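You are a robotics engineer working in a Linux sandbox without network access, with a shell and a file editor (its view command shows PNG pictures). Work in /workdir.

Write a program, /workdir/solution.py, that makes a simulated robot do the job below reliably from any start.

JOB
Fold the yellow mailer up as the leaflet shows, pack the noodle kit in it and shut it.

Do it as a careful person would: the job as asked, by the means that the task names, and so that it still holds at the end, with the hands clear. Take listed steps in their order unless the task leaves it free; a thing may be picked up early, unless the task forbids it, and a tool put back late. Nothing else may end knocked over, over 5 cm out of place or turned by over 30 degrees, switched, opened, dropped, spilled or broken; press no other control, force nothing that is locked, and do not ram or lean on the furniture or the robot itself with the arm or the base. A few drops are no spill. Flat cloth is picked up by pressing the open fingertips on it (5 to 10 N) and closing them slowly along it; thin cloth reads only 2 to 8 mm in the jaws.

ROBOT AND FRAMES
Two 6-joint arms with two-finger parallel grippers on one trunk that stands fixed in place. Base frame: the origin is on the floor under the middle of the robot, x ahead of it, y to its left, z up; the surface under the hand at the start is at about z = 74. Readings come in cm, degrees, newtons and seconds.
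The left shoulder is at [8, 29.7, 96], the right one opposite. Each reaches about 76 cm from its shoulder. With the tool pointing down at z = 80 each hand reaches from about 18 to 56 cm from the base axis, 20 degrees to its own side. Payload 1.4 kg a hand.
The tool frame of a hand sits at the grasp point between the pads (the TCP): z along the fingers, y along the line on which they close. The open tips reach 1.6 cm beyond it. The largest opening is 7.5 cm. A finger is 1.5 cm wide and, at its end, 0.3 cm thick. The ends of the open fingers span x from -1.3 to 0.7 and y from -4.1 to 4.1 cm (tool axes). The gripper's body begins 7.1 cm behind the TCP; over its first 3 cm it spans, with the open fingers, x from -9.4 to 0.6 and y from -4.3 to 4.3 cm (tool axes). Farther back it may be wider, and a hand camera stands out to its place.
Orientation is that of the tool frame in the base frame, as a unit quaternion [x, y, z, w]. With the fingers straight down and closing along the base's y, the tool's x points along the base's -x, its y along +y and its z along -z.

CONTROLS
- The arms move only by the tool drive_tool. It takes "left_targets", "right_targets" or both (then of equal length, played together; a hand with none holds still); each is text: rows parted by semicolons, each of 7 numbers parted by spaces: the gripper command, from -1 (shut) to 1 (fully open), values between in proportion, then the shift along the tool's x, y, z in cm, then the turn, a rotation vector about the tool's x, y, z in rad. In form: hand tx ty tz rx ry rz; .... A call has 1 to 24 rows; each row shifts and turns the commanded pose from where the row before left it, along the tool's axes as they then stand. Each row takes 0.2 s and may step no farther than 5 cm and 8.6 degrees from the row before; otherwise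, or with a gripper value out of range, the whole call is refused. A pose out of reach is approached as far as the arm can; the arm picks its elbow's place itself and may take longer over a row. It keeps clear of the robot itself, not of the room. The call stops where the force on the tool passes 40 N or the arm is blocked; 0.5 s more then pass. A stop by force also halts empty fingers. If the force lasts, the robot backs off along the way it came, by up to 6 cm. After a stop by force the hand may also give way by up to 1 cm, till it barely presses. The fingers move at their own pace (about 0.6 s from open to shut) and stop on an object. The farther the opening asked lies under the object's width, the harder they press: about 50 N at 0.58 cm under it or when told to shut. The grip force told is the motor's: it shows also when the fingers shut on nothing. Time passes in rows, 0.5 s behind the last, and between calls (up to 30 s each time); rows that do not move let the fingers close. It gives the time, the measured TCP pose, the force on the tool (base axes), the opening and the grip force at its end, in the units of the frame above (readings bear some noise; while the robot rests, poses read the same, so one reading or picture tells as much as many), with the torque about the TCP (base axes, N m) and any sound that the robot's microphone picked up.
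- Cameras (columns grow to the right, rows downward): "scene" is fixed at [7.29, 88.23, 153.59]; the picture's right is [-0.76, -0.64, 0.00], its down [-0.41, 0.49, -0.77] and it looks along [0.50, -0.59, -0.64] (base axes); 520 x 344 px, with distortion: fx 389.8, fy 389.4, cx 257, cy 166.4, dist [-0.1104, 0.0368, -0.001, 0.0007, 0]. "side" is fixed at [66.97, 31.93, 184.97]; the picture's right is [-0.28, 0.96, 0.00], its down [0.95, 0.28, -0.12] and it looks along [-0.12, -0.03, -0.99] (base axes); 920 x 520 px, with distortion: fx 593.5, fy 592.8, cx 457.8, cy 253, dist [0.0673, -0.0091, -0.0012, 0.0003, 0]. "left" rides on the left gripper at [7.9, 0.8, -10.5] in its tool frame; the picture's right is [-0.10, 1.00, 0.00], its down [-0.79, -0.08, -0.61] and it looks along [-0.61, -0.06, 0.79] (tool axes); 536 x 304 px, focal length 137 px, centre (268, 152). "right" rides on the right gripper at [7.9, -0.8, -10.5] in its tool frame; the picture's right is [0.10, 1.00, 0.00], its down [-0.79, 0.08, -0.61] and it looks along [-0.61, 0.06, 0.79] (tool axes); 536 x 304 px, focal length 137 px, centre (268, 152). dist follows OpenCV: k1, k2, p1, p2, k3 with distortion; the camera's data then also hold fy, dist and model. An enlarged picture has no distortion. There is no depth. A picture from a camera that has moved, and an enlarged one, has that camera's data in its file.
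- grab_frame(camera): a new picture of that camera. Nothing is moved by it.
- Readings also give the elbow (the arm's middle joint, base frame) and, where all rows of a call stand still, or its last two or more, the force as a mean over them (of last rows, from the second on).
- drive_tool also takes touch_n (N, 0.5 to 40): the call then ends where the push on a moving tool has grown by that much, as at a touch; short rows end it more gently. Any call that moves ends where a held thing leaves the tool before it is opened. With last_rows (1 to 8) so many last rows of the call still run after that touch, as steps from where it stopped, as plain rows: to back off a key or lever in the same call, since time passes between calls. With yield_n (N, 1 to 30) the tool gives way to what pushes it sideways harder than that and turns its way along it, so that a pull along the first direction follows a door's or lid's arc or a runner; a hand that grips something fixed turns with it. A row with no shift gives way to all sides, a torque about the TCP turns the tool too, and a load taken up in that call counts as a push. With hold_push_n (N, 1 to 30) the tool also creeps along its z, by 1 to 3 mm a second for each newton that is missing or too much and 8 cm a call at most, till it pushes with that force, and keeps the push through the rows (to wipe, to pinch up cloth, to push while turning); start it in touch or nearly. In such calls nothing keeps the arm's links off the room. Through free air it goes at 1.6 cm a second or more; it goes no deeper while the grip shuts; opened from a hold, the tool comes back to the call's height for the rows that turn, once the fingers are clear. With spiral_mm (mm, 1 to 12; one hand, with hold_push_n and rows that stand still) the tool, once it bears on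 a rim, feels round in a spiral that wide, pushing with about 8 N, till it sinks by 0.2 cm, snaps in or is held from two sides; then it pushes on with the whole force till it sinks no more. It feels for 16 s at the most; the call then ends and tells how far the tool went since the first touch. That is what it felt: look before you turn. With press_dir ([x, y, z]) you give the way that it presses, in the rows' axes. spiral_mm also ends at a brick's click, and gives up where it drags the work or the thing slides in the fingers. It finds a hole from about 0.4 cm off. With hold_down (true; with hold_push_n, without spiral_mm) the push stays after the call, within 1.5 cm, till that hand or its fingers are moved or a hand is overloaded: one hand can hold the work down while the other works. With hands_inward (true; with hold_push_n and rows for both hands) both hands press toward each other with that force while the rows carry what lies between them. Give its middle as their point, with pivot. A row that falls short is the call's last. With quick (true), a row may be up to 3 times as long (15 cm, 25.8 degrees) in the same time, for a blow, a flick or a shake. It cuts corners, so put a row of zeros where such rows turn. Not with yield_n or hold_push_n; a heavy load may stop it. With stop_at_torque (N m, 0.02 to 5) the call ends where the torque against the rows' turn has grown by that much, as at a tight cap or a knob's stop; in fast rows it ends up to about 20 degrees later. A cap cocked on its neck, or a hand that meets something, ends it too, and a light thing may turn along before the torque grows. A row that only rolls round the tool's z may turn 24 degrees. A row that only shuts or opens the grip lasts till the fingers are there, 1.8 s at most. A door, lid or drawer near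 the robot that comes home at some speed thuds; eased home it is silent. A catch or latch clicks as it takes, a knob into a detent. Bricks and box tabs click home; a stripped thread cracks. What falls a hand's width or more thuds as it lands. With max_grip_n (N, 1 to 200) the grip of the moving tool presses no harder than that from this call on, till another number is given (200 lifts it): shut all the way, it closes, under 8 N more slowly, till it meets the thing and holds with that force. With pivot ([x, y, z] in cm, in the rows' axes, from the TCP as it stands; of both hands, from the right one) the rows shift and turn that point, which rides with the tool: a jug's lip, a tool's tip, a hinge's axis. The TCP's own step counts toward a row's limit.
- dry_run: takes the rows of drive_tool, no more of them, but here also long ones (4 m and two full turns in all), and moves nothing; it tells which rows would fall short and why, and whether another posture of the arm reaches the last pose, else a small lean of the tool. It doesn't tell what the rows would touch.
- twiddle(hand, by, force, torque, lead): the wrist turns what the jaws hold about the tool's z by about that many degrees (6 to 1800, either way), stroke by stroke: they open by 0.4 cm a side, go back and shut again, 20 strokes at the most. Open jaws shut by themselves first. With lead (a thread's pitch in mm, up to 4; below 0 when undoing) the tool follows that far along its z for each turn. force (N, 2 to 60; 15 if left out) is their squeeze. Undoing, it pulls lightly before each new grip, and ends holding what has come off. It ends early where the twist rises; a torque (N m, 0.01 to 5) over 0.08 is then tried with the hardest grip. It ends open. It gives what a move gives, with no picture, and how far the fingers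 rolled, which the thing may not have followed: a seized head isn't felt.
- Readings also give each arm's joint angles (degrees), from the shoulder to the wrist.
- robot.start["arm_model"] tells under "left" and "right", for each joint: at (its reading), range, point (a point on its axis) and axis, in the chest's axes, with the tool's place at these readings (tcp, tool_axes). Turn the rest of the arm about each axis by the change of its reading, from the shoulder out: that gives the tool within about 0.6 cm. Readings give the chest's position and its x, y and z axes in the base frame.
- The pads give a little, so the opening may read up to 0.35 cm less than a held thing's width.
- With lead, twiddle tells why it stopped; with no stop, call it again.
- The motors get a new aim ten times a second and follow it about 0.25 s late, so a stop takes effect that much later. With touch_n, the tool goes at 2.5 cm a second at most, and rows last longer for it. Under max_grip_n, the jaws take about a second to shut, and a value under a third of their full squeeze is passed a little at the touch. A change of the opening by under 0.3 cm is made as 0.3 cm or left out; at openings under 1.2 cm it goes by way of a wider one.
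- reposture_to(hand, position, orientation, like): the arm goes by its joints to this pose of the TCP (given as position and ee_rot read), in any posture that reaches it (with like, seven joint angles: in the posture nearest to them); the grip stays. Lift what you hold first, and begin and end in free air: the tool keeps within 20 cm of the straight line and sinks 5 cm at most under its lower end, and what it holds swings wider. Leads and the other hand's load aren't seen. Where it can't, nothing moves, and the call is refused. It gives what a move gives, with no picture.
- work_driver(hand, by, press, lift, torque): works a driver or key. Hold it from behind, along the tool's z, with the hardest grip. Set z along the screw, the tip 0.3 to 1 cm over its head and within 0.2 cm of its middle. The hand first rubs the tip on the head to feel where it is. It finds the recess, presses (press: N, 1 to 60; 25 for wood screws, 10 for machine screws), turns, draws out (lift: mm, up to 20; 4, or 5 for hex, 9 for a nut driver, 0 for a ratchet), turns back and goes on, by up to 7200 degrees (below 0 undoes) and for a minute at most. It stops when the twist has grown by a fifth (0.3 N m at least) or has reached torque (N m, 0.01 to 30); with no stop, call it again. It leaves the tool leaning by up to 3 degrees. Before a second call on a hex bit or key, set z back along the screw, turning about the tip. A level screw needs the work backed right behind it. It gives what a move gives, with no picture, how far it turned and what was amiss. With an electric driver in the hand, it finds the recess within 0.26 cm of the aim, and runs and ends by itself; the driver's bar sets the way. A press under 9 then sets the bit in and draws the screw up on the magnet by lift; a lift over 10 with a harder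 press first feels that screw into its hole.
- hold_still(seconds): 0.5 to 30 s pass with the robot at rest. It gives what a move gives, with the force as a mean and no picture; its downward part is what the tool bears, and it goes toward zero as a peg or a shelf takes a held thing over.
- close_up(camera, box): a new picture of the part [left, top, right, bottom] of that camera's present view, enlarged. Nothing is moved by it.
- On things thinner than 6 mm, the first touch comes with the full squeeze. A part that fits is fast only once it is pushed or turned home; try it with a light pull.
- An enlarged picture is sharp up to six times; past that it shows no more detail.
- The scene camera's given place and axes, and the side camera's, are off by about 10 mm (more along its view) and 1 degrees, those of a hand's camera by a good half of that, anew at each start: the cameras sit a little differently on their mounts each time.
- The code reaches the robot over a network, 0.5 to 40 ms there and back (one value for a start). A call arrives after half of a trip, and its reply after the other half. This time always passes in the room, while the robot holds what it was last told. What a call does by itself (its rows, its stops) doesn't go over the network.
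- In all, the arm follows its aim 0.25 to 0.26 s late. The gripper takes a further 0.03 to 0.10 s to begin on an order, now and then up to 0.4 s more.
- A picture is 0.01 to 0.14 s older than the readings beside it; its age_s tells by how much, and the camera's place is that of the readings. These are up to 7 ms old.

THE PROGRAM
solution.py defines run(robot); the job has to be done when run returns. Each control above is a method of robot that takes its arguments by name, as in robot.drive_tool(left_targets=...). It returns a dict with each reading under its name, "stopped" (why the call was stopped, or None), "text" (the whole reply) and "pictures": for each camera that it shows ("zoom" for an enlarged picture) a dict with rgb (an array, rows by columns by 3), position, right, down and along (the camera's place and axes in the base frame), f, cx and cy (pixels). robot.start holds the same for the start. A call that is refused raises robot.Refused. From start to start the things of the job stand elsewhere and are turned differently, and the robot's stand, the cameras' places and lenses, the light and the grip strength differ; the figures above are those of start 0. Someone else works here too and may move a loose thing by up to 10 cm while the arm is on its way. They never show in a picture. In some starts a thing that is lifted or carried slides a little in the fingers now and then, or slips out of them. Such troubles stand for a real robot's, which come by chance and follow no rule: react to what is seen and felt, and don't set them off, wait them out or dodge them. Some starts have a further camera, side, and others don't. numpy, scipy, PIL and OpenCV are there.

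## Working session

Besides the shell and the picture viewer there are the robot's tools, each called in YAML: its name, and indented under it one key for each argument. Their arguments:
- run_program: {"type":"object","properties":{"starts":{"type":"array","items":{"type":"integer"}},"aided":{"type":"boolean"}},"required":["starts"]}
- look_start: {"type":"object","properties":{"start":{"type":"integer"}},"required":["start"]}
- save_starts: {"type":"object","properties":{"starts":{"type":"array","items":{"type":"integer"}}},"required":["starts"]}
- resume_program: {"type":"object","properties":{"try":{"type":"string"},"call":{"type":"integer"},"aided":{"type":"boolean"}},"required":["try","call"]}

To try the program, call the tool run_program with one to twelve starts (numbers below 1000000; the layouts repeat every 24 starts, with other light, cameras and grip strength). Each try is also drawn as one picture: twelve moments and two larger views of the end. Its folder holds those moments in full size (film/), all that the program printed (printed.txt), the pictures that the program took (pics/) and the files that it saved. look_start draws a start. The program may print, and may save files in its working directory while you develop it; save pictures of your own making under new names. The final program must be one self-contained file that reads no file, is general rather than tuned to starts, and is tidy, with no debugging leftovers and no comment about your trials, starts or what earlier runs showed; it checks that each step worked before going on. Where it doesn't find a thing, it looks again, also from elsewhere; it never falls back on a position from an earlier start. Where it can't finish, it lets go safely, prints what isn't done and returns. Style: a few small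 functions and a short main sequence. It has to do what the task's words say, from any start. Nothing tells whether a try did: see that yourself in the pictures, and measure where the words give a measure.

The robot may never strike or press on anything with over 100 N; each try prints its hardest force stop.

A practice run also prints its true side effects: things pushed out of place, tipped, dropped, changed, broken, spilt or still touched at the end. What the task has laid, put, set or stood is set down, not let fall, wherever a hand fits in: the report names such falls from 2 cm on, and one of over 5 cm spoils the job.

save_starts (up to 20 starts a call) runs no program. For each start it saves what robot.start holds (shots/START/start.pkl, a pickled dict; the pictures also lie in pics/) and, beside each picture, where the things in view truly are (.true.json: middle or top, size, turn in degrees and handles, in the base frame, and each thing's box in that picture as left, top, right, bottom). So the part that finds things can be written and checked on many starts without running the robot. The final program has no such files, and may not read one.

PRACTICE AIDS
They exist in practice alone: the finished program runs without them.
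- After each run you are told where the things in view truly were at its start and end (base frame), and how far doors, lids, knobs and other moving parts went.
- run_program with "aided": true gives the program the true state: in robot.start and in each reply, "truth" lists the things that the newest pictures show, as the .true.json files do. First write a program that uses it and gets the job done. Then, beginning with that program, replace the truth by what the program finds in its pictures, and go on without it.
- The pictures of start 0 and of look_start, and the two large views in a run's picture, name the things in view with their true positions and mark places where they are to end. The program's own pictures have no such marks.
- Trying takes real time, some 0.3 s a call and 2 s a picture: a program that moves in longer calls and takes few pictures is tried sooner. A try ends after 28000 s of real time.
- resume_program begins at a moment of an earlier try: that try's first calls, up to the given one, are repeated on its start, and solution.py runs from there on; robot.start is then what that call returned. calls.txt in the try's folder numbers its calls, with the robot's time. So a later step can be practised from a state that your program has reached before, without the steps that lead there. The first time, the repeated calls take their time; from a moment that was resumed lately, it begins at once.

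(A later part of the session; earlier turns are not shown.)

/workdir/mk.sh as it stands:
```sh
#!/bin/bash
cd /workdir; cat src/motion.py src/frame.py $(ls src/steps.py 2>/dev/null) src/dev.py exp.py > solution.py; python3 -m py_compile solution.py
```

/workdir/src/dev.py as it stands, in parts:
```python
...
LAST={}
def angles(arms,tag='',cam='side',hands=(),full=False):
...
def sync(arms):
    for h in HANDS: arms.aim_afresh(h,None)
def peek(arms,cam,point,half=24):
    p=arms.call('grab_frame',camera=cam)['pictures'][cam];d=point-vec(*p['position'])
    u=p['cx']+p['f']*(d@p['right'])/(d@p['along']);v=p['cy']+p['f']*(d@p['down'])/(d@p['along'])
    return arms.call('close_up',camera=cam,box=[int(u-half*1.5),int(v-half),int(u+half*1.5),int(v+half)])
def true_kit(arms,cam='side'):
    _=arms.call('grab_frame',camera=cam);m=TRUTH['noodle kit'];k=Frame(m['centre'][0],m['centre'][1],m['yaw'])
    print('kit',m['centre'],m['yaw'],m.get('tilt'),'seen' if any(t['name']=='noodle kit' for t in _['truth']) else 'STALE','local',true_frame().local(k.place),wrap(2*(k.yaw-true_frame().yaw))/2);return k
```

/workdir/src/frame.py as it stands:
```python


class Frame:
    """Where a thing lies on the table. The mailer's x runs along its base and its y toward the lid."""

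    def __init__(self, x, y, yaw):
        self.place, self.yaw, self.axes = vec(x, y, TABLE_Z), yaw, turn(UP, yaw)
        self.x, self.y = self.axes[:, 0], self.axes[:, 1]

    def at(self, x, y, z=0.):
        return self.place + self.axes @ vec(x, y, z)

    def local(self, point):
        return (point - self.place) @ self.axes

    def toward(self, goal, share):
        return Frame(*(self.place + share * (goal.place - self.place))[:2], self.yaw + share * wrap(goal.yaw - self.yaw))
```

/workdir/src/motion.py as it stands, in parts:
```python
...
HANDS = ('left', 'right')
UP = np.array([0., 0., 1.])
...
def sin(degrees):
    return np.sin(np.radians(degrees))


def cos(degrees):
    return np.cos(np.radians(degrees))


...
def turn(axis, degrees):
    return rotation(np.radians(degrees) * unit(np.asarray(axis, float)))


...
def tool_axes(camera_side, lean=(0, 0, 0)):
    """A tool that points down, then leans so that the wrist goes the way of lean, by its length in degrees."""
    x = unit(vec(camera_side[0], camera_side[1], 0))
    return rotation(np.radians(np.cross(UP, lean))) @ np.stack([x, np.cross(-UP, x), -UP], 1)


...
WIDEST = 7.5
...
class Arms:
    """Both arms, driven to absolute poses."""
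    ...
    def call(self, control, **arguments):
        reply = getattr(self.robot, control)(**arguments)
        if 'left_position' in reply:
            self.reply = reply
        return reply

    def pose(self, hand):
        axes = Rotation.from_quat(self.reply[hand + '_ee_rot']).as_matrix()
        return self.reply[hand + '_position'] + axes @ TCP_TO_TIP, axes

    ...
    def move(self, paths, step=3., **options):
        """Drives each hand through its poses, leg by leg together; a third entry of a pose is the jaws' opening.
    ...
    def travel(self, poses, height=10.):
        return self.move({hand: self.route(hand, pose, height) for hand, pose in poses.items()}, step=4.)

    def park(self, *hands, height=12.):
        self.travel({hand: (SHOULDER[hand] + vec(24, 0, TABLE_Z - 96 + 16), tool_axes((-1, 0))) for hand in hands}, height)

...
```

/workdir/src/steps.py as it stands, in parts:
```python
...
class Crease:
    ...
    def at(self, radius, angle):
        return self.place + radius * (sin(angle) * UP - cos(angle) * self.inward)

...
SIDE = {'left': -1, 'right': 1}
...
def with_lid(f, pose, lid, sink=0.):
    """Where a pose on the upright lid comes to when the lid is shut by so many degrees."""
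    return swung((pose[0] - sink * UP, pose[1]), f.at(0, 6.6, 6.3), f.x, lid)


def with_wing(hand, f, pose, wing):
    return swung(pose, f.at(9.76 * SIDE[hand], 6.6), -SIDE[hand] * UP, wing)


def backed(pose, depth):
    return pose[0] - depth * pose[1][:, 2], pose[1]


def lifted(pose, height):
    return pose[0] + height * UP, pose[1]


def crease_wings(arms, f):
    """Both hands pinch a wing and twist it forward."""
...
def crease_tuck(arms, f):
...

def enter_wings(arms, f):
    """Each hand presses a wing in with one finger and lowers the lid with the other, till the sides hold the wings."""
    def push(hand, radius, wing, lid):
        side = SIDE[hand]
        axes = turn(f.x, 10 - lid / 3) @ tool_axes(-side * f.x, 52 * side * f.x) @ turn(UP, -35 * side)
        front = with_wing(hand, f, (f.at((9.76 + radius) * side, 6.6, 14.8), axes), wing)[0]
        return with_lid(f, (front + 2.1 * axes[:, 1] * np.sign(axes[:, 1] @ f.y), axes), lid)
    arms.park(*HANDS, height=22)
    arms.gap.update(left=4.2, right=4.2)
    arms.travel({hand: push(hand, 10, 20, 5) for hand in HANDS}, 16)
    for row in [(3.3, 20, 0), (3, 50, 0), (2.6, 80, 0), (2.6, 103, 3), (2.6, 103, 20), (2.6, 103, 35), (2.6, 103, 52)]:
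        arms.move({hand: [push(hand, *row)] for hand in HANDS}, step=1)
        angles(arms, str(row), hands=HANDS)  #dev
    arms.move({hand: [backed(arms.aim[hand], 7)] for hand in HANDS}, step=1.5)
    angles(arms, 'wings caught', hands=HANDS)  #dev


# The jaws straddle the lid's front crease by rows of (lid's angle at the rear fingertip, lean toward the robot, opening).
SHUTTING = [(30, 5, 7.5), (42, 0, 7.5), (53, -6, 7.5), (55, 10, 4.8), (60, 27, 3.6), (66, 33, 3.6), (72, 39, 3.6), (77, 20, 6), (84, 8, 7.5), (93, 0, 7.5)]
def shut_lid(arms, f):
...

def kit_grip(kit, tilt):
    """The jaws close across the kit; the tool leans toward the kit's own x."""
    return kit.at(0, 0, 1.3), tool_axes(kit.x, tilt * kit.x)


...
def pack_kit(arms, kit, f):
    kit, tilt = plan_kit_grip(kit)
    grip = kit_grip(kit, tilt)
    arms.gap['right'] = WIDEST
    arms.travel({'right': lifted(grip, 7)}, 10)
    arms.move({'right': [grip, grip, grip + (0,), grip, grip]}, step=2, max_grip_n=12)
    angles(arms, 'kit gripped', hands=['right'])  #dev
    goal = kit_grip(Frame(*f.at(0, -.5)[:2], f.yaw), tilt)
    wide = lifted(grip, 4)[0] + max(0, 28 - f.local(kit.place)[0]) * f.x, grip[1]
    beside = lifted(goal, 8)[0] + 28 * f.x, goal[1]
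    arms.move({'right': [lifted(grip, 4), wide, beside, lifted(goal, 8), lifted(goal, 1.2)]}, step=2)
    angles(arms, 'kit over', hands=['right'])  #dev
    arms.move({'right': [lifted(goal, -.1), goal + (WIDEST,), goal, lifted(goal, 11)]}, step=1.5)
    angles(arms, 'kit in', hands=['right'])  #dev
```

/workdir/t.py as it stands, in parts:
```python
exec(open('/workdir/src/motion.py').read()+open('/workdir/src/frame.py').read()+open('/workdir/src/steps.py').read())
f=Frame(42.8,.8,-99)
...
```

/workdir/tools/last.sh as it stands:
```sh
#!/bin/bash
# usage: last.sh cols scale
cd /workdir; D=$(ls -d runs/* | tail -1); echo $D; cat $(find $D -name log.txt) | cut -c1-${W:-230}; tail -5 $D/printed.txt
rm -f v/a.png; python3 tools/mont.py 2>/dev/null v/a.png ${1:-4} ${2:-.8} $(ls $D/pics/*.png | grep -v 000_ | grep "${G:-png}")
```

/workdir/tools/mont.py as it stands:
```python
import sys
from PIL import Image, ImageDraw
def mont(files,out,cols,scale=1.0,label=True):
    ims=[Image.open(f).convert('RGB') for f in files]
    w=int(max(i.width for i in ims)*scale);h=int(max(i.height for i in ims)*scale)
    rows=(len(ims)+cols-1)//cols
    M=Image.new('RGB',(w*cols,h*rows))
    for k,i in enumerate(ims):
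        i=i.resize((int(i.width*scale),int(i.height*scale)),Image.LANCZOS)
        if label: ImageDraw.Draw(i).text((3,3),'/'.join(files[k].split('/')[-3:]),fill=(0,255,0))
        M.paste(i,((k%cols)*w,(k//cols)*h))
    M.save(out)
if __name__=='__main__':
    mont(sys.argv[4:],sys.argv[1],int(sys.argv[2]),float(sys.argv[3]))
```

```bash
cd /workdir; W=200 G=scene tools/last.sh 3 .7
```

```text
runs/081_start10
#1 start: M(42.8, 0.8, 74.1, -99.0, 0) BW=91 FW=90 LIW=97 LLW=56 LOW=90 LWT=82 RIW=93 RLW=55 ROW=90 RWT=87 TF=66  | l tip(-26.7 -17.3 16.1) aim(-26.7 -17.3 16.1) F(1 -0 -1) w4.05 | r tip(4.0 -0.8 22.5
#7 (3.3, 20, 0):  | l tip(-12.1 6.9 16.2) aim(-12.1 7.0 16.0) F(0 -1 -1) w4.21 | r tip(12.2 6.8 16.2) aim(12.1 7.0 16.0) F(-0 -1 0) w4.24
#9 (3, 50, 0):  | l tip(-10.9 5.7 16.0) aim(-10.9 5.8 16.0) F(-1 3 -1) w4.21 | r tip(11.1 5.8 15.9) aim(10.9 5.8 16.0) F(0 1 -1) w4.24
#11 (2.6, 80, 0): M(42.0, 0.9, 74.1, -96.0, 0) L=8 LLW=59 RLW=61  | l tip(-9.1 6.8 16.0) aim(-9.1 6.9 16.0) F(-1 3 -0) w4.21 | r tip(9.7 5.9 15.9) aim(9.8 5.9 16.0) F(1 -0 -1) w4.24
#13 (2.6, 103, 3): M(40.7, 1.8, 74.1, -95.0, 0) L=6 LLW=56 RLW=59  | l tip(-7.3 7.7 15.9) aim(-7.2 7.9 15.9) F(-0 2 -1) w4.21 | r tip(9.6 6.7 15.9) aim(9.6 6.7 15.9) F(0 2 -1) w4.24
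#15 (2.6, 103, 20): M(39.1, 2.7, 74.1, -89.0, 0) RLW=60  | l tip(-5.8 7.6 14.7) aim(-5.9 7.6 15.0) F(0 2 -1) w4.20 | r tip(10.6 4.8 14.9) aim(10.7 4.7 15.0) F(-0 3 -0) w4.24
#17 (2.6, 103, 35): M(38.0, 3.1, 74.1, -84.0, 0) L=8 RLW=66  | l tip(-5.1 7.4 13.5) aim(-5.2 7.3 13.5) F(1 2 -0) w4.20 | r tip(11.1 2.9 13.4) aim(11.1 2.9 13.5) F(1 2 -1) w4.24
#19 (2.6, 103, 52): M(36.6, 3.5, 74.1, -79.0, 0) L=5 RLW=64  | l tip(-4.5 7.4 11.3) aim(-4.5 7.4 11.4) F(1 2 -1) w4.20 | r tip(11.5 1.8 11.4) aim(11.4 1.7 11.4) F(1 1 1) w4.24
#21 wings caught: L=3 RLW=55  | l tip(-10.7 6.5 14.1) aim(-10.6 6.5 14.5) F(1 0 -0) w4.21 | r tip(15.6 -2.8 14.5) aim(15.6 -3.0 14.5) F(-0 1 -2) w4.24
#24 x: M(36.5, 3.6, 74.1, -79.0, 0) BW=91 FW=90 L=3 LIW=97 LLW=56 LOW=90 LWT=82 RIW=93 RLW=55 ROW=90 RWT=87 TF=65 
#28 (30, 5, 7.5): M(35.6, 9.4, 74.1, -73.0, 0) BW=89 L=-6 TF=70  | r tip(6.6 -3.0 14.7) aim(6.6 -2.9 14.4) F(0 -1 1) w7.50
#30 (42, 0, 7.5): TF=74  | r tip(6.5 -4.5 13.8) aim(6.4 -4.5 13.6) F(-1 -2 0) w7.50
#32 (53, -6, 7.5): L=-2 TF=65  | r tip(6.4 -5.7 12.8) aim(6.3 -5.7 12.6) F(0 -1 -1) w7.50
#34 (55, 10, 4.8):  | r tip(6.5 -4.5 11.5) aim(6.4 -4.6 11.5) F(-0 2 1) w5.70
#36 (60, 27, 3.6):  | r tip(6.4 -4.2 10.4) aim(6.5 -4.3 10.4) F(-1 2 -1) w3.90
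#38 (66, 33, 3.6):  | r tip(6.4 -4.6 9.3) aim(6.4 -4.6 9.3) F(-0 1 0) w3.60
#40 (72, 39, 3.6):  | r tip(6.3 -4.8 8.5) aim(6.4 -4.9 8.2) F(-0 -0 1) w3.60
#42 (77, 20, 6): M(34.3, 8.6, 74.1, -80.0, 0) FW=89  | r tip(6.2 -3.6 7.9) aim(6.4 -4.3 7.5) F(0 -1 2) w6.03
#44 (84, 8, 7.5): M(32.8, 8.0, 74.1, -86.0, 0)  | r tip(6.2 -2.8 7.1) aim(6.5 -3.2 6.9) F(1 -0 1) w7.49
#46 (93, 0, 7.5):  | r tip(6.4 -2.8 6.1) aim(6.5 -3.1 5.9) F(1 1 1) w7.49
#51 x: M(33.1, 7.8, 74.1, -84.0, 0) BW=89 FW=89 LIW=97 LLW=55 LOW=90 LWT=82 RIW=93 RLW=54 ROW=90 RWT=87 TF=52 
#54 x: M(33.1, 7.8, 74.1, -84.0, 0) BW=89 FW=89 LIW=97 LLW=55 LOW=90 LWT=82 RIW=93 RLW=54 ROW=90 RWT=87 TF=52 
```

```bash
cd /workdir; python3 - <<'E'
s=open('/workdir/src/steps.py').read()
a=s.index("def enter_wings");b=s.index("    arms.move({hand: [backed(arms.aim[hand], 7)]")
s=s[:a]+'''def enter_wings(arms, f):
    """Each hand presses a wing in with one finger and lowers the lid with the other, till the sides hold the wings."""
    def push(hand, radius, wing, lid, sink):
        out = SIDE[hand] * f.x
        axes = turn(f.x, 8 - lid / 3) @ tool_axes(-f.y, 52 * out)
        lower = with_wing(hand, f, (f.at(0, 6.6, 16.1) + (9.76 + radius) * out, axes), wing)[0]
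        return with_lid(f, (lower + 3.6 * axes[:, 1] * np.sign(axes[2, 1]), axes), lid, sink)
    arms.park(*HANDS, height=22)
    arms.gap.update(left=7.2, right=7.2)
    arms.travel({hand: push(hand, 11, 12, 0, 0) for hand in HANDS}, 18)
    for row in [(3.5, 12, 0, 0), (3, 50, 0, 0), (2.6, 80, 0, .5), (2.6, 103, 0, 2), (2.6, 103, 10, 2.3), (2.6, 103, 20, 2.3), (2.6, 103, 35, 2.3), (2.6, 103, 52, 2.3)]:
        arms.move({hand: [push(hand, *row)] for hand in HANDS}, step=1)
        angles(arms, str(row), hands=HANDS)  #dev
'''+s[b:]
open('/workdir/src/steps.py','w').write(s)
E
cat > exp.py <<'E'
def main(robot):
    arms=Arms(robot);f=angles(arms,'start',hands=HANDS,full=True);sync(arms)
    S=lambda:(arms.call('grab_frame',camera='scene'),angles(arms,'x',full=True))[1]
    enter_wings(arms,f);arms.park('left');f=S()
    if LAST['L']<30: return
    shut_lid(arms,f)
    arms.park(*HANDS);S();arms.call('hold_still',seconds=20);S()
E
./mk.sh
```

```text
(no output)
```

resume_program:
  try: "runs/080_start10"
  call: 409
  aided: true

```text
start 10: the program ran to its end; ended at 581 s after 26 calls; force stops 0; side effects: none; picture: runs/082_start10/film.png
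truly, at the start (base frame, cm): yellow mailer middle [37.1, 2.7, 74.1], turned -106.0 degrees; noodle kit middle [67.0, -23.2, 75.9], turned 130.0 degrees; yellow mailer inside top [37.5, 2.6, 74.2], turned -106.0 degrees; yellow mailer right inner wall middle [31.6, -16.9, 74.1], turned to 0.0 degrees (shut 90.0, open 0.0); yellow mailer right wall top middle [32.5, -13.7, 74.1], turned to 0.0 degrees (shut 90.0, open 0.0); yellow mailer right back ear middle [42.7, -12.7, 74.1], turned to 0.0 degrees (shut 90.0, open 0.0); yellow mailer right outer wall middle [33.4, -10.5, 74.1], turned to 0.0 degrees (shut 90.0, open 0.0); yellow mailer left front ear middle [31.5, 18.1, 74.1], turned to -0.0 degrees (shut 90.0, open 0.0); yellow mailer front wall middle [27.8, 5.3, 74.1], turned to 0.0 degrees (shut 90.0, open 0.0); yellow mailer left outer wall middle [40.8, 15.9, 74.1], turned to 0.0 degrees (shut 90.0, open 0.0); yellow mailer left wall top middle [41.7, 19.1, 74.1], turned to 0.0 degrees (shut 90.0, open 0.0); yellow mailer right lid wing middle [52.6, -14.3, 74.1], turned to 0.0 degrees (shut 90.0, open 0.0); yellow mailer left inner wall middle [42.6, 22.3, 74.1], turned to 0.0 degrees (shut 90.0, open 0.0); yellow mailer right front ear middle [24.3, -7.5, 74.1], turned to -0.0 degrees (shut 90.0, open 0.0); yellow mailer left back ear middle [49.9, 12.9, 74.1], turned to 0.0 degrees (shut 90.0, open 0.0); yellow mailer back wall middle [46.4, 0.1, 74.1], turned to -0.0 degrees (shut 90.0, open 0.0)
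truly, at the end (base frame, cm): yellow mailer middle [44.3, 0.3, 74.1], turned -99.0 degrees; noodle kit middle [44.1, -1.0, 76.1], turned -100.0 degrees; yellow mailer right lid wing middle [44.2, -9.9, 85.4], turned to 81.1 degrees (shut 90.0, open 0.0); yellow mailer right wall top middle [42.7, -9.9, 80.3], turned to 86.9 degrees (shut 90.0, open 0.0); yellow mailer right outer wall middle [42.6, -10.1, 77.2], turned to 89.6 degrees (shut 90.0, open 0.0); yellow mailer right inner wall middle [42.7, -9.6, 77.3], turned to 92.7 degrees (shut 90.0, open 0.0); yellow mailer tuck flap middle [42.4, 0.6, 92.0], turned to 65.5 degrees (shut 90.0, open 0.0); yellow mailer front wall middle [37.8, 1.4, 77.2], turned to 90.5 degrees (shut 90.0, open 0.0); yellow mailer lid middle [48.0, -0.3, 86.2], turned to 24.1 degrees (shut 90.0, open 0.0); yellow mailer back wall middle [50.8, -0.7, 77.2], turned to 91.2 degrees (shut 90.0, open 0.0); yellow mailer left lid wing middle [47.4, 10.0, 85.4], turned to 82.8 degrees (shut 90.0, open 0.0); yellow mailer left wall top middle [46.0, 10.6, 80.3], turned to 82.0 degrees (shut 90.0, open 0.0); yellow mailer left inner wall middle [45.9, 10.3, 77.3], turned to 97.3 degrees (shut 90.0, open 0.0); yellow mailer left outer wall middle [46.0, 10.8, 77.2], turned to 89.6 degrees (shut 90.0, open 0.0)
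truly, parts that move: yellow mailer right inner wall turns from 90 (shut) to 0 (open) degrees: 0 at the start, 0 to 92.8 on the way, 92.7 at the end; yellow mailer right wall top turns from 90 (shut) to 0 (open) degrees: 0 at the start, 0 to 87 on the way, 86.9 at the end; yellow mailer right back ear turns from 90 (shut) to 0 (open) degrees: 0 at the start, 0 to 0 on the way, 0 at the end; yellow mailer right outer wall turns from 90 (shut) to 0 (open) degrees: 0 at the start, 0 to 89.6 on the way, 89.6 at the end; yellow mailer left front ear turns from 90 (shut) to 0 (open) degrees: -0 at the start, -0 to -0 on the way, -0 at the end; yellow mailer front wall turns from 90 (shut) to 0 (open) degrees: 0 at the start, 0 to 90.5 on the way, 90.5 at the end; yellow mailer left outer wall turns from 90 (shut) to 0 (open) degrees: 0 at the start, 0 to 89.6 on the way, 89.6 at the end; yellow mailer left wall top turns from 90 (shut) to 0 (open) degrees: 0 at the start, 0 to 82 on the way, 82 at the end
```

```bash
cd /workdir; W=200 G=scene tools/last.sh 3 .7
```

```text
runs/082_start10
#1 start: M(42.8, 0.8, 74.1, -99.0, 0) BW=91 FW=90 LIW=97 LLW=56 LOW=90 LWT=82 RIW=93 RLW=55 ROW=90 RWT=87 TF=66  | l tip(-26.7 -17.3 16.1) aim(-26.7 -17.3 16.1) F(1 -0 -1) w4.05 | r tip(4.0 -0.8 22.5
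  !slack left 5 1 [ 2. 57. 42. 87. 52. 19.]
#7 (3.5, 12, 0, 0):  | l tip(-11.0 5.3 18.9) aim(-11.0 5.5 18.9) F(1 -2 -1) w7.21 | r tip(11.1 5.2 19.0) aim(11.0 5.5 18.9) F(-0 -1 -0) w7.21
#9 (3, 50, 0, 0):  | l tip(-9.6 3.7 18.7) aim(-9.5 3.9 18.9) F(-1 3 -0) w7.21 | r tip(9.7 3.7 18.7) aim(9.5 3.9 18.9) F(0 -0 -1) w7.21
#11 (2.6, 80, 0, 0.5): L=3 LLW=70 RLW=72 TF=70  | l tip(-8.1 3.5 18.3) aim(-8.1 3.6 18.4) F(-1 2 1) w7.21 | r tip(7.9 3.7 18.4) aim(7.9 3.6 18.4) F(1 -1 0) w7.21
#13 (2.6, 103, 0, 2): L=6 LLW=86 RLW=92 TF=89  | l tip(-7.2 3.3 17.0) aim(-7.1 3.7 16.9) F(-2 -0 2) w7.21 | r tip(7.0 3.5 17.1) aim(6.9 3.7 16.9) F(3 1 3) w7.22
#15 (2.6, 103, 10, 2.3): L=16 LLW=90 RLW=104 TF=106  | l tip(-7.1 1.6 16.1) aim(-7.1 2.1 16.0) F(-5 1 5) w7.23 | r tip(6.8 1.8 16.3) aim(6.9 2.1 16.0) F(5 -0 5) w7.23
#17 (2.6, 103, 20, 2.3): L=26 LLW=92 RLW=107 TF=109  | l tip(-7.0 0.1 15.3) aim(-7.1 0.6 15.1) F(-4 -1 4) w7.22 | r tip(6.7 0.2 15.5) aim(6.9 0.6 15.1) F(3 0 4) w7.24
#19 (2.6, 103, 35, 2.3): M(44.3, 0.3, 74.1, -99.0, 0) L=37 LLW=90 RLW=97 TF=95  | l tip(-7.2 -3.1 13.3) aim(-7.2 -2.8 13.4) F(-1 1 -0) w7.21 | r tip(6.7 -3.0 13.5) aim(6.7 -2.8 13.4) F(0 0 2) w7.22
#21 (2.6, 103, 52, 2.3): L=51  | l tip(-7.2 -4.6 10.9) aim(-7.2 -4.4 11.0) F(-1 1 -1) w7.21 | r tip(6.6 -4.5 11.1) aim(6.7 -4.4 11.0) F(2 -2 2) w7.22
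#23 wings caught: L=24 LLW=83 RLW=81 TF=66  | l tip(-12.7 -7.2 13.8) aim(-12.7 -7.3 14.2) F(1 1 -1) w7.21 | r tip(12.2 -7.1 14.1) aim(12.2 -7.3 14.2) F(-1 1 -1) w7.21
#26 x: M(44.3, 0.3, 74.1, -99.0, 0) BW=91 FW=90 L=24 LIW=97 LLW=83 LOW=90 LWT=82 RIW=93 RLW=81 ROW=90 RWT=87 TF=66 
```

```bash
cd /workdir; python3 - <<'E'
s=open('/workdir/src/steps.py').read()
a=s.index("# The jaws straddle the lid's front")
b=s.index("def kit_grip")
s=s[:a]+'''# The jaws straddle the lid's front crease by rows of (rear fingertip's y and height, lean toward the robot, opening).
SHUTTING = [(5, 20.5, 8, 7.5), (4.3, 17.9, 6, 6.5), (.3, 14.8, 3, 4.7), (-1.1, 12.4, 5, 4.7), (-1.7, 11.5, 18, 4.2), (-2, 10.9, 29, 3.6),
            (-2.4, 10.1, 34, 3.6), (-2.7, 9.3, 39, 3.6), (-2.9, 8.5, 20, 6), (-3.1, 7.3, 8, 7.5), (-3.2, 6.2, 0, 7.5), (-3.2, 5.5, 0, 7.5)]


def shut_lid(arms, f):
    def fork(y, z, lean, gap):
        axes = turn(f.x, lean) @ tool_axes(f.x, 25 * f.x)
        return f.at(1, y, z) - gap / 2 * (cos(lean) * f.y + sin(lean) * UP), axes, gap
    arms.gap['right'] = WIDEST
    arms.travel({'right': fork(*SHUTTING[0])}, 21)
    for row in SHUTTING:
        arms.move({'right': [fork(*row)]}, step=1, max_grip_n=15)
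        angles(arms, str(row), hands=['right'], cam='left')  #dev
    arms.call('hold_still', seconds=5)
    arms.move({'right': [lifted(arms.aim['right'], 8)]}, step=1.5)


'''+s[b:]
open('/workdir/src/steps.py','w').write(s)
E
cat > exp.py <<'E'
def main(robot):
    arms=Arms(robot);f=angles(arms,'start',hands=HANDS,full=True);sync(arms)
    S=lambda:(arms.call('grab_frame',camera='scene'),angles(arms,'x',full=True))[1]
    arms.travel({'left':(f.at(-24,-8,14),tool_axes(f.x*0-f.y,-40*f.x-15*f.y))})
    shut_lid(arms,f)
    arms.park(*HANDS);S();arms.call('hold_still',seconds=20);S()
    peek(arms,'side',f.at(0,0,5),60)
E
./mk.sh; tail -3 runs/082*/calls.txt
```

```text
433 580.6 s drive_tool
434 580.7 s grab_frame
435 580.7 s grab_frame
```

resume_program:
  try: "runs/082_start10"
  call: 435
  aided: true

```text
start 10: the program ran to its end; ended at 634 s after 39 calls; force stops 0; side effects: none; picture: runs/083_start10/film.png
truly, at the start (base frame, cm): yellow mailer middle [37.1, 2.7, 74.1], turned -106.0 degrees; noodle kit middle [67.0, -23.2, 75.9], turned 130.0 degrees; yellow mailer inside top [37.5, 2.6, 74.2], turned -106.0 degrees; yellow mailer right inner wall middle [31.6, -16.9, 74.1], turned to 0.0 degrees (shut 90.0, open 0.0); yellow mailer right wall top middle [32.5, -13.7, 74.1], turned to 0.0 degrees (shut 90.0, open 0.0); yellow mailer right back ear middle [42.7, -12.7, 74.1], turned to 0.0 degrees (shut 90.0, open 0.0); yellow mailer right outer wall middle [33.4, -10.5, 74.1], turned to 0.0 degrees (shut 90.0, open 0.0); yellow mailer left front ear middle [31.5, 18.1, 74.1], turned to -0.0 degrees (shut 90.0, open 0.0); yellow mailer front wall middle [27.8, 5.3, 74.1], turned to 0.0 degrees (shut 90.0, open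 0.0); yellow mailer left outer wall middle [40.8, 15.9, 74.1], turned to 0.0 degrees (shut 90.0, open 0.0); yellow mailer left wall top middle [41.7, 19.1, 74.1], turned to 0.0 degrees (shut 90.0, open 0.0); yellow mailer right lid wing middle [52.6, -14.3, 74.1], turned to 0.0 degrees (shut 90.0, open 0.0); yellow mailer left inner wall middle [42.6, 22.3, 74.1], turned to 0.0 degrees (shut 90.0, open 0.0); yellow mailer right front ear middle [24.3, -7.5, 74.1], turned to -0.0 degrees (shut 90.0, open 0.0); yellow mailer left back ear middle [49.9, 12.9, 74.1], turned to 0.0 degrees (shut 90.0, open 0.0); yellow mailer back wall middle [46.4, 0.1, 74.1], turned to -0.0 degrees (shut 90.0, open 0.0)
truly, at the end (base frame, cm): yellow mailer middle [41.1, -0.2, 74.1], turned -97.0 degrees; noodle kit middle [41.0, -1.6, 76.1], turned -97.0 degrees; yellow mailer right lid wing middle [39.8, -10.0, 83.0], turned to 88.0 degrees (shut 90.0, open 0.0); yellow mailer right wall top middle [39.9, -10.5, 80.3], turned to 94.9 degrees (shut 90.0, open 0.0); yellow mailer left lid wing middle [42.2, 9.6, 83.0], turned to 88.0 degrees (shut 90.0, open 0.0); yellow mailer right outer wall middle [39.8, -10.7, 77.2], turned to 89.6 degrees (shut 90.0, open 0.0); yellow mailer left wall top middle [42.3, 10.1, 80.3], turned to 82.0 degrees (shut 90.0, open 0.0); yellow mailer right inner wall middle [39.9, -10.2, 77.2], turned to 84.4 degrees (shut 90.0, open 0.0); yellow mailer left outer wall middle [42.4, 10.3, 77.2], turned to 89.6 degrees (shut 90.0, open 0.0); yellow mailer left inner wall middle [42.3, 9.8, 77.3], turned to 97.3 degrees (shut 90.0, open 0.0); yellow mailer left back ear middle [45.9, 9.6, 77.0], turned to 89.6 degrees (shut 90.0, open 0.0); yellow mailer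 tuck flap middle [35.5, 0.4, 87.3], turned to 73.7 degrees (shut 90.0, open 0.0); yellow mailer lid middle [42.7, -0.4, 84.6], turned to 47.8 degrees (shut 90.0, open 0.0); yellow mailer front wall middle [34.6, 0.6, 77.2], turned to 90.5 degrees (shut 90.0, open 0.0); yellow mailer back wall middle [47.6, -1.0, 77.2], turned to 90.9 degrees (shut 90.0, open 0.0)
truly, parts that move: yellow mailer right inner wall turns from 90 (shut) to 0 (open) degrees: 0 at the start, 0 to 92.8 on the way, 84.4 at the end; yellow mailer right wall top turns from 90 (shut) to 0 (open) degrees: 0 at the start, 0 to 96 on the way, 94.9 at the end; yellow mailer right back ear turns from 90 (shut) to 0 (open) degrees: 0 at the start, 0 to 0 on the way, 0 at the end; yellow mailer right outer wall turns from 90 (shut) to 0 (open) degrees: 0 at the start, 0 to 89.6 on the way, 89.6 at the end; yellow mailer left front ear turns from 90 (shut) to 0 (open) degrees: -0 at the start, -0 to -0 on the way, -0 at the end; yellow mailer front wall turns from 90 (shut) to 0 (open) degrees: 0 at the start, 0 to 90.5 on the way, 90.5 at the end; yellow mailer left outer wall turns from 90 (shut) to 0 (open) degrees: 0 at the start, 0 to 89.6 on the way, 89.6 at the end; yellow mailer left wall top turns from 90 (shut) to 0 (open) degrees: 0 at the start, 0 to 82 on the way, 82 at the end
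```

```bash
cd /workdir; W=200 G='left\|zoom' tools/last.sh 5 .6
```

```text
runs/083_start10
#1 start: M(44.3, 0.3, 74.1, -99.0, 0) BW=91 FW=90 L=24 LIW=97 LLW=83 LOW=90 LWT=82 RIW=93 RLW=81 ROW=90 RWT=87 TF=66  | l tip(-27.2 -18.9 15.9) aim(-27.2 -18.9 15.9) F(1 0 -1) w7.21 | r tip(12.3 -7.1
#7 (5, 20.5, 8, 7.5):  | r tip(1.0 1.1 20.2) aim(1.0 1.3 20.0) F(-0 -0 0) w7.50
#9 (4.3, 17.9, 6, 6.5): TF=88  | r tip(1.0 1.2 17.9) aim(1.0 1.1 17.6) F(2 -2 1) w6.61
#11 (0.3, 14.8, 3, 4.7): M(44.0, 0.5, 74.1, -100.0, 0) L=30 LLW=85 RIW=84 RLW=84 RWT=96 TF=110  | r tip(0.9 -0.8 15.2) aim(1.2 -1.7 14.7) F(1 -1 2) w4.63
#13 (-1.1, 12.4, 5, 4.7): L=54 LLW=88 RLW=88 TF=99  | r tip(1.1 -3.2 12.3) aim(1.2 -3.1 12.2) F(-1 -1 4) w4.62
#15 (-1.7, 11.5, 18, 4.2): M(44.3, 0.3, 74.1, -99.0, 0) L=63 TF=111  | r tip(0.9 -3.8 10.9) aim(1.0 -3.7 10.9) F(0 -1 6) w4.08
#17 (-2, 10.9, 29, 3.6): M(44.9, 0.5, 74.1, -97.0, 0) TF=126  | r tip(0.8 -3.6 10.7) aim(1.1 -4.2 10.0) F(-0 -2 7) w3.59
#19 (-2.4, 10.1, 34, 3.6): TF=130  | r tip(0.7 -3.5 10.5) aim(1.1 -4.5 9.1) F(1 -3 9) w3.60
#21 (-2.7, 9.3, 39, 3.6): TF=134  | r tip(0.7 -3.4 10.1) aim(1.1 -4.7 8.2) F(2 -3 10) w3.62
#23 (-2.9, 8.5, 20, 6): TF=106  | r tip(0.4 -4.0 9.6) aim(1.1 -6.4 7.5) F(3 -2 14) w6.04
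#25 (-3.1, 7.3, 8, 7.5): TF=98  | r tip(-0.1 -4.1 9.1) aim(1.1 -7.6 6.8) F(4 -1 19) w7.50
#27 (-3.2, 6.2, 0, 7.5):  | r tip(-0.0 -4.0 8.5) aim(1.1 -7.8 6.2) F(6 -3 26) w7.50
#29 (-3.2, 5.5, 0, 7.5): TF=102  | r tip(-0.1 -3.6 8.2) aim(1.1 -7.8 5.5) F(6 -5 32) w7.50
#34 x: M(41.1, -0.2, 74.1, -97.0, 0) BW=91 FW=90 L=48 LIW=97 LLW=88 LOW=90 LWT=82 RLW=88 ROW=90 RWT=95 TF=74 
#37 x: M(41.1, -0.2, 74.1, -97.0, 0) BW=91 FW=90 L=48 LIW=97 LLW=88 LOW=90 LWT=82 RLW=88 ROW=90 RWT=95 TF=74 
```

View /workdir/v/a.png

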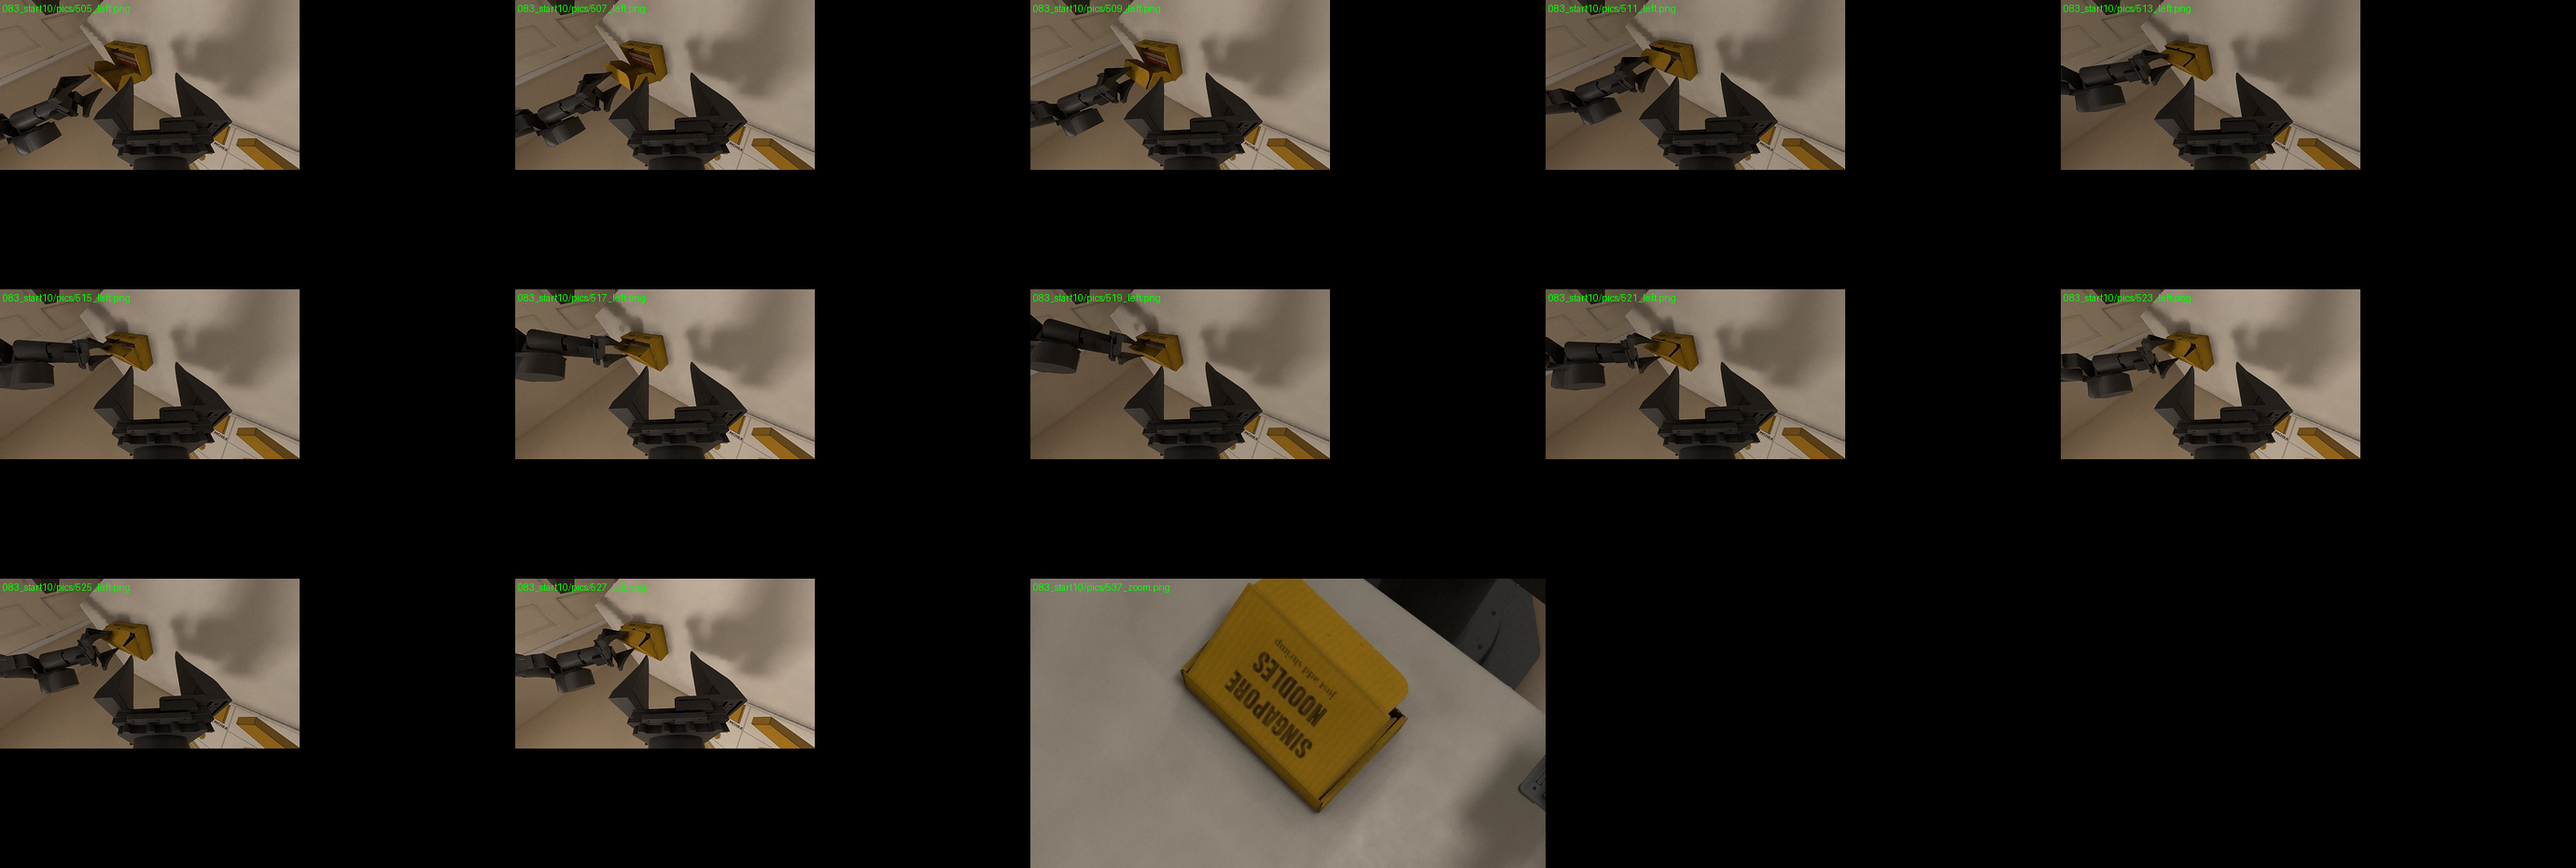

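```bash
cd /workdir; python3 - <<'E'
s=open('/workdir/src/steps.py').read()
s=s.replace("    goal = kit_grip(Frame(*f.at(0, -.5)[:2], f.yaw), tilt)\n","""    held = true_kit(arms, 'right')  #dev
    tip, axes = kit_grip(Frame(*f.at(held.local(arms.pose('right')[0])[0] * np.sign(held.x @ kit.x), -.5)[:2], f.yaw), tilt)
    goal = tip + .3 * UP, turn(f.x, 8) @ axes
""")
s=s.replace("(2.6, 103, 10, 2.3), (2.6, 103, 20, 2.3), (2.6, 103, 35, 2.3), (2.6, 103, 52, 2.3)]","(2.6, 105, 10, 2), (2.6, 105, 20, 1.8), (2.6, 105, 35, 1.8), (2.4, 105, 48, 1.8), (2, 105, 58, 1.5)]")
open('/workdir/src/steps.py','w').write(s)
E
cat > exp.py <<'E'
def main(robot):
    arms=Arms(robot);f=angles(arms,'start',hands=HANDS,full=True);sync(arms)
    S=lambda:angles(arms,'x',full=True)
    kit=true_kit(arms)
    pack_kit(arms,kit,f);arms.park('right');f=S();true_kit(arms)
    crease_wings(arms,f);arms.park('left',height=22);f=S()
    crease_tuck(arms,f);f=S()
    enter_wings(arms,f);arms.park('left');f=S()
    shut_lid(arms,f)
    arms.park(*HANDS);S();arms.call('hold_still',seconds=20);S()
    peek(arms,'side',f.at(0,0,5),60)
E
sed -i "s/angles(arms, str(row), hands=\['right'\], cam='left')/angles(arms, str(row), hands=['right'])/" src/steps.py; ./mk.sh
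```

```text
(no output)
```

resume_program:
  try: "runs/079_start10"
  call: 372
  aided: true

```text
start 10: the program ran to its end; ended at 630 s after 92 calls; force stops 0; side effects: none; picture: runs/084_start10/film.png
truly, at the start (base frame, cm): yellow mailer middle [37.1, 2.7, 74.1], turned -106.0 degrees; noodle kit middle [67.0, -23.2, 75.9], turned 130.0 degrees; yellow mailer inside top [37.5, 2.6, 74.2], turned -106.0 degrees; yellow mailer right inner wall middle [31.6, -16.9, 74.1], turned to 0.0 degrees (shut 90.0, open 0.0); yellow mailer right wall top middle [32.5, -13.7, 74.1], turned to 0.0 degrees (shut 90.0, open 0.0); yellow mailer right back ear middle [42.7, -12.7, 74.1], turned to 0.0 degrees (shut 90.0, open 0.0); yellow mailer right outer wall middle [33.4, -10.5, 74.1], turned to 0.0 degrees (shut 90.0, open 0.0); yellow mailer left front ear middle [31.5, 18.1, 74.1], turned to -0.0 degrees (shut 90.0, open 0.0); yellow mailer front wall middle [27.8, 5.3, 74.1], turned to 0.0 degrees (shut 90.0, open 0.0); yellow mailer left outer wall middle [40.8, 15.9, 74.1], turned to 0.0 degrees (shut 90.0, open 0.0); yellow mailer left wall top middle [41.7, 19.1, 74.1], turned to 0.0 degrees (shut 90.0, open 0.0); yellow mailer right lid wing middle [52.6, -14.3, 74.1], turned to 0.0 degrees (shut 90.0, open 0.0); yellow mailer left inner wall middle [42.6, 22.3, 74.1], turned to 0.0 degrees (shut 90.0, open 0.0); yellow mailer right front ear middle [24.3, -7.5, 74.1], turned to -0.0 degrees (shut 90.0, open 0.0); yellow mailer left back ear middle [49.9, 12.9, 74.1], turned to 0.0 degrees (shut 90.0, open 0.0); yellow mailer back wall middle [46.4, 0.1, 74.1], turned to -0.0 degrees (shut 90.0, open 0.0)
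truly, at the end (base frame, cm): yellow mailer middle [39.6, -0.6, 74.1], turned -96.0 degrees; noodle kit middle [39.7, -1.9, 76.1], turned -95.0 degrees; yellow mailer right lid wing middle [38.5, -10.3, 82.9], turned to 88.0 degrees (shut 90.0, open 0.0); yellow mailer right wall top middle [38.6, -10.9, 80.3], turned to 94.7 degrees (shut 90.0, open 0.0); yellow mailer left lid wing middle [40.4, 9.2, 82.9], turned to 88.0 degrees (shut 90.0, open 0.0); yellow mailer right outer wall middle [38.5, -11.1, 77.2], turned to 89.6 degrees (shut 90.0, open 0.0); yellow mailer left wall top middle [40.6, 9.8, 80.3], turned to 94.5 degrees (shut 90.0, open 0.0); yellow mailer right inner wall middle [38.6, -10.6, 77.2], turned to 84.6 degrees (shut 90.0, open 0.0); yellow mailer left outer wall middle [40.6, 10.0, 77.2], turned to 89.6 degrees (shut 90.0, open 0.0); yellow mailer left inner wall middle [40.6, 9.5, 77.2], turned to 84.8 degrees (shut 90.0, open 0.0); yellow mailer left back ear middle [44.2, 9.4, 77.0], turned to 89.6 degrees (shut 90.0, open 0.0); yellow mailer tuck flap middle [34.1, 0.0, 87.1], turned to 77.9 degrees (shut 90.0, open 0.0); yellow mailer lid middle [41.2, -0.7, 84.6], turned to 48.0 degrees (shut 90.0, open 0.0); yellow mailer front wall middle [33.0, 0.1, 77.2], turned to 89.8 degrees (shut 90.0, open 0.0); yellow mailer back wall middle [46.1, -1.2, 77.2], turned to 90.9 degrees (shut 90.0, open 0.0)
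truly, parts that move: yellow mailer right inner wall turns from 90 (shut) to 0 (open) degrees: 0 at the start, 0 to 93 on the way, 84.6 at the end; yellow mailer right wall top turns from 90 (shut) to 0 (open) degrees: 0 at the start, 0 to 95.2 on the way, 94.7 at the end; yellow mailer right back ear turns from 90 (shut) to 0 (open) degrees: 0 at the start, 0 to 0 on the way, 0 at the end; yellow mailer right outer wall turns from 90 (shut) to 0 (open) degrees: 0 at the start, 0 to 89.6 on the way, 89.6 at the end; yellow mailer left front ear turns from 90 (shut) to 0 (open) degrees: -0 at the start, -0 to -0 on the way, -0 at the end; yellow mailer front wall turns from 90 (shut) to 0 (open) degrees: 0 at the start, 0 to 90.7 on the way, 89.8 at the end; yellow mailer left outer wall turns from 90 (shut) to 0 (open) degrees: 0 at the start, 0 to 89.6 on the way, 89.6 at the end; yellow mailer left wall top turns from 90 (shut) to 0 (open) degrees: 0 at the start, 0 to 94.5 on the way, 94.5 at the end
```

```bash
cd /workdir; W=130 G='zoom' tools/last.sh 1 .6
```

```text
runs/084_start10
#1 start: M(42.4, 0.8, 74.1, -99.0, 0) BW=89 FW=91 L=-2 LIW=97 LLW=4 LOW=90 LWT=82 RIW=93 ROW=90 RWT=87  | l tip(-27.0 -16.8 15.9)
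kit [51.5, -25.2, 75.9] 150.0 0 seen local [24.26 13.06  0.  ] 69.0
#7 kit gripped:  | r tip(24.1 13.1 1.2) aim(24.3 13.1 1.3) F(0 -1 -0) w5.67
kit [51.5, -25.3, 75.9] 150.0 0 seen local [24.36 13.07  0.  ] 69.0
#11 kit over:  | r tip(0.1 -0.6 2.7) aim(0.0 -0.5 2.8) F(1 -0 -1) w5.67
#13 kit in:  | r tip(0.2 -0.4 12.3) aim(0.1 -0.3 12.6) F(0 0 0) w7.50
#15 x: M(42.2, 0.9, 74.1, -99.0, 0) BW=89 FW=90 LLW=4 LOW=90 LWT=82 RIW=93 ROW=90 RWT=87 
kit [41.6, -0.6, 76.1] -99.0 0 seen local [ 1.58 -0.36  0.  ] 0.0
  !slack left 4 1 [-6. 49. 46. 87. 48. 94.]
#19 wings pinched: M(41.3, 0.9, 74.1, -98.0, 0) LLW=-2 RLW=3  | l tip(-13.3 7.1 14.8) aim(-13.0 7.4 14.8) F(-0 -1 -1) w0.14 | r ti
#22 wings in: M(43.3, 0.6, 74.1, -101.0, 0) L=3 LLW=100 RLW=99  | l tip(-8.2 2.7 15.3) aim(-9.1 2.0 14.5) F(0 -1 3) w0.16 | r tip(
#24 wings free: M(43.3, 0.5, 74.1, -99.0, 0) L=1 LLW=56 RLW=55  | l tip(-14.1 -0.9 18.7) aim(-14.2 -1.0 18.8) F(1 1 0) w4.05 | r t
#26 x: M(43.3, 0.5, 74.1, -99.0, 0) BW=89 FW=90 LLW=56 LOW=90 LWT=82 RIW=93 RLW=55 ROW=90 RWT=87 
#29 tuck pinched: M(43.3, 0.5, 74.1, -100.0, 0) L=3 TF=5  | r tip(0.8 5.8 21.3) aim(0.9 6.2 21.3) F(1 -0 0) w0.13
#32 tuck over: M(43.1, 0.7, 74.1, -99.0, 0) BW=87 L=-23 TF=111  | r tip(1.7 10.0 19.7) aim(1.2 9.9 17.5) F(0 0 5) w0.13
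#34 tuck free: BW=90 L=-1 TF=66  | r tip(4.0 -0.8 22.6) aim(4.1 -0.9 22.3) F(-1 0 -0) w4.05
#35 x: M(43.1, 0.8, 74.1, -99.0, 0) BW=90 FW=90 LLW=56 LOW=90 LWT=82 RIW=93 RLW=55 ROW=90 RWT=87 TF=66 
  !slack left 5 0 [ 2. 59. 40. 88. 52. 19.]
#39 (3.5, 12, 0, 0):  | l tip(-11.1 5.4 19.0) aim(-11.1 5.5 18.9) F(-1 1 0) w7.25 | r tip(10.9 5.0 19.2) aim(10.9 5.5 18.9) F(1 -1
#41 (3, 50, 0, 0):  | l tip(-9.6 3.8 18.8) aim(-9.6 3.9 18.9) F(-1 3 1) w7.25 | r tip(9.6 3.5 18.9) aim(9.4 3.9 18.9) F(-1 2 1) w7
#43 (2.6, 80, 0, 0.5): L=2 LLW=71 RLW=75 TF=69  | l tip(-8.1 3.6 18.4) aim(-8.1 3.6 18.4) F(-0 -2 -0) w7.16 | r tip(7.9 3.4 18.6) 
#45 (2.6, 103, 0, 2): L=5 LLW=86 RLW=94 TF=92  | l tip(-7.3 3.4 17.0) aim(-7.2 3.6 16.9) F(-2 1 2) w7.17 | r tip(6.9 3.3 17.1) aim
#47 (2.6, 105, 10, 2): L=13 LLW=90 RLW=103 TF=101  | l tip(-7.0 1.9 16.4) aim(-7.0 2.0 16.3) F(-4 1 3) w7.17 | r tip(6.7 1.7 16.5)
#49 (2.6, 105, 20, 1.8): L=22  | l tip(-7.0 0.3 15.7) aim(-7.0 0.5 15.6) F(-5 1 3) w7.17 | r tip(6.7 0.1 15.7) aim(6.8 0.5 15.6) F
#51 (2.6, 105, 35, 1.8): M(43.5, 0.5, 74.1, -99.0, 0) L=34 LLW=92 RLW=97  | l tip(-7.0 -2.2 13.9) aim(-7.1 -2.0 13.8) F(-1 2 2) w7
#53 (2.4, 105, 48, 1.8): L=45  | l tip(-7.1 -3.5 12.2) aim(-7.1 -3.3 12.1) F(-1 0 0) w7.17 | r tip(6.6 -3.6 12.2) aim(6.7 -3.3 12.
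#55 (2, 105, 58, 1.5): L=50 RLW=92 TF=98  | l tip(-7.1 -4.3 11.0) aim(-7.2 -4.1 11.0) F(-0 -0 1) w7.17 | r tip(6.8 -4.4 11.1) aim(
#57 wings caught: M(43.7, 0.5, 74.1, -100.0, 0) L=23 LLW=81 RLW=80 TF=66  | l tip(-12.6 -7.5 14.0) aim(-12.6 -7.5 14.0) F(-1 0 -0)
#59 x: M(43.7, 0.5, 74.1, -100.0, 0) BW=91 FW=90 L=23 LLW=81 LOW=90 LWT=82 RIW=93 RLW=80 ROW=90 RWT=87 TF=66 
#62 (5, 20.5, 8, 7.5):  | r tip(1.0 1.0 20.5) aim(1.0 1.3 20.0) F(1 0 1) w7.49
#64 (4.3, 17.9, 6, 6.5): TF=87  | r tip(1.1 0.8 17.9) aim(1.0 1.1 17.6) F(2 -1 -0) w6.60
#66 (0.3, 14.8, 3, 4.7): M(43.4, 0.7, 74.1, -100.0, 0) L=26 LWT=88 TF=113  | r tip(0.8 -0.4 15.5) aim(1.1 -1.7 14.7) F(2 2 4) w4.6
#68 (-1.1, 12.4, 5, 4.7): L=44 LLW=88 LWT=94 RIW=85 RLW=88 RWT=95 TF=119  | r tip(0.5 -2.0 12.9) aim(1.1 -2.9 12.2) F(-1 1 2) w4.6
#70 (-1.7, 11.5, 18, 4.2): M(43.1, 0.7, 74.1, -100.0, 0) L=58 TF=125  | r tip(0.6 -2.9 11.2) aim(1.1 -3.1 10.9) F(0 0 3) w4.14
#72 (-2, 10.9, 29, 3.6): L=63 TF=134  | r tip(0.7 -3.0 10.5) aim(1.1 -2.9 10.0) F(-1 -1 4) w3.62
#74 (-2.4, 10.1, 34, 3.6): TF=136  | r tip(0.7 -2.9 10.2) aim(1.1 -3.3 9.1) F(2 -2 6) w3.62
#76 (-2.7, 9.3, 39, 3.6): TF=141  | r tip(0.5 -2.7 9.7) aim(1.1 -3.5 8.2) F(3 -3 7) w3.64
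#78 (-2.9, 8.5, 20, 6): TF=114  | r tip(0.2 -3.4 9.3) aim(1.1 -5.2 7.5) F(2 -2 10) w6.04
#80 (-3.1, 7.3, 8, 7.5): TF=106  | r tip(-0.1 -3.5 8.9) aim(1.1 -6.3 6.8) F(3 -0 16) w7.50
#82 (-3.2, 6.2, 0, 7.5):  | r tip(-0.0 -3.3 8.4) aim(1.1 -6.4 6.2) F(5 -3 24) w7.50
#84 (-3.2, 5.5, 0, 7.5): TF=108  | r tip(-0.1 -3.1 8.1) aim(1.1 -6.4 5.5) F(8 -4 32) w7.50
#88 x: M(39.6, -0.6, 74.1, -96.0, 0) BW=91 FW=90 L=48 LLW=88 LOW=90 LWT=94 RIW=85 RLW=88 ROW=90 RWT=95 TF=78 
#90 x: M(39.6, -0.6, 74.1, -96.0, 0) BW=91 FW=90 L=48 LLW=88 LOW=90 LWT=94 RIW=85 RLW=88 ROW=90 RWT=95 TF=78 
```

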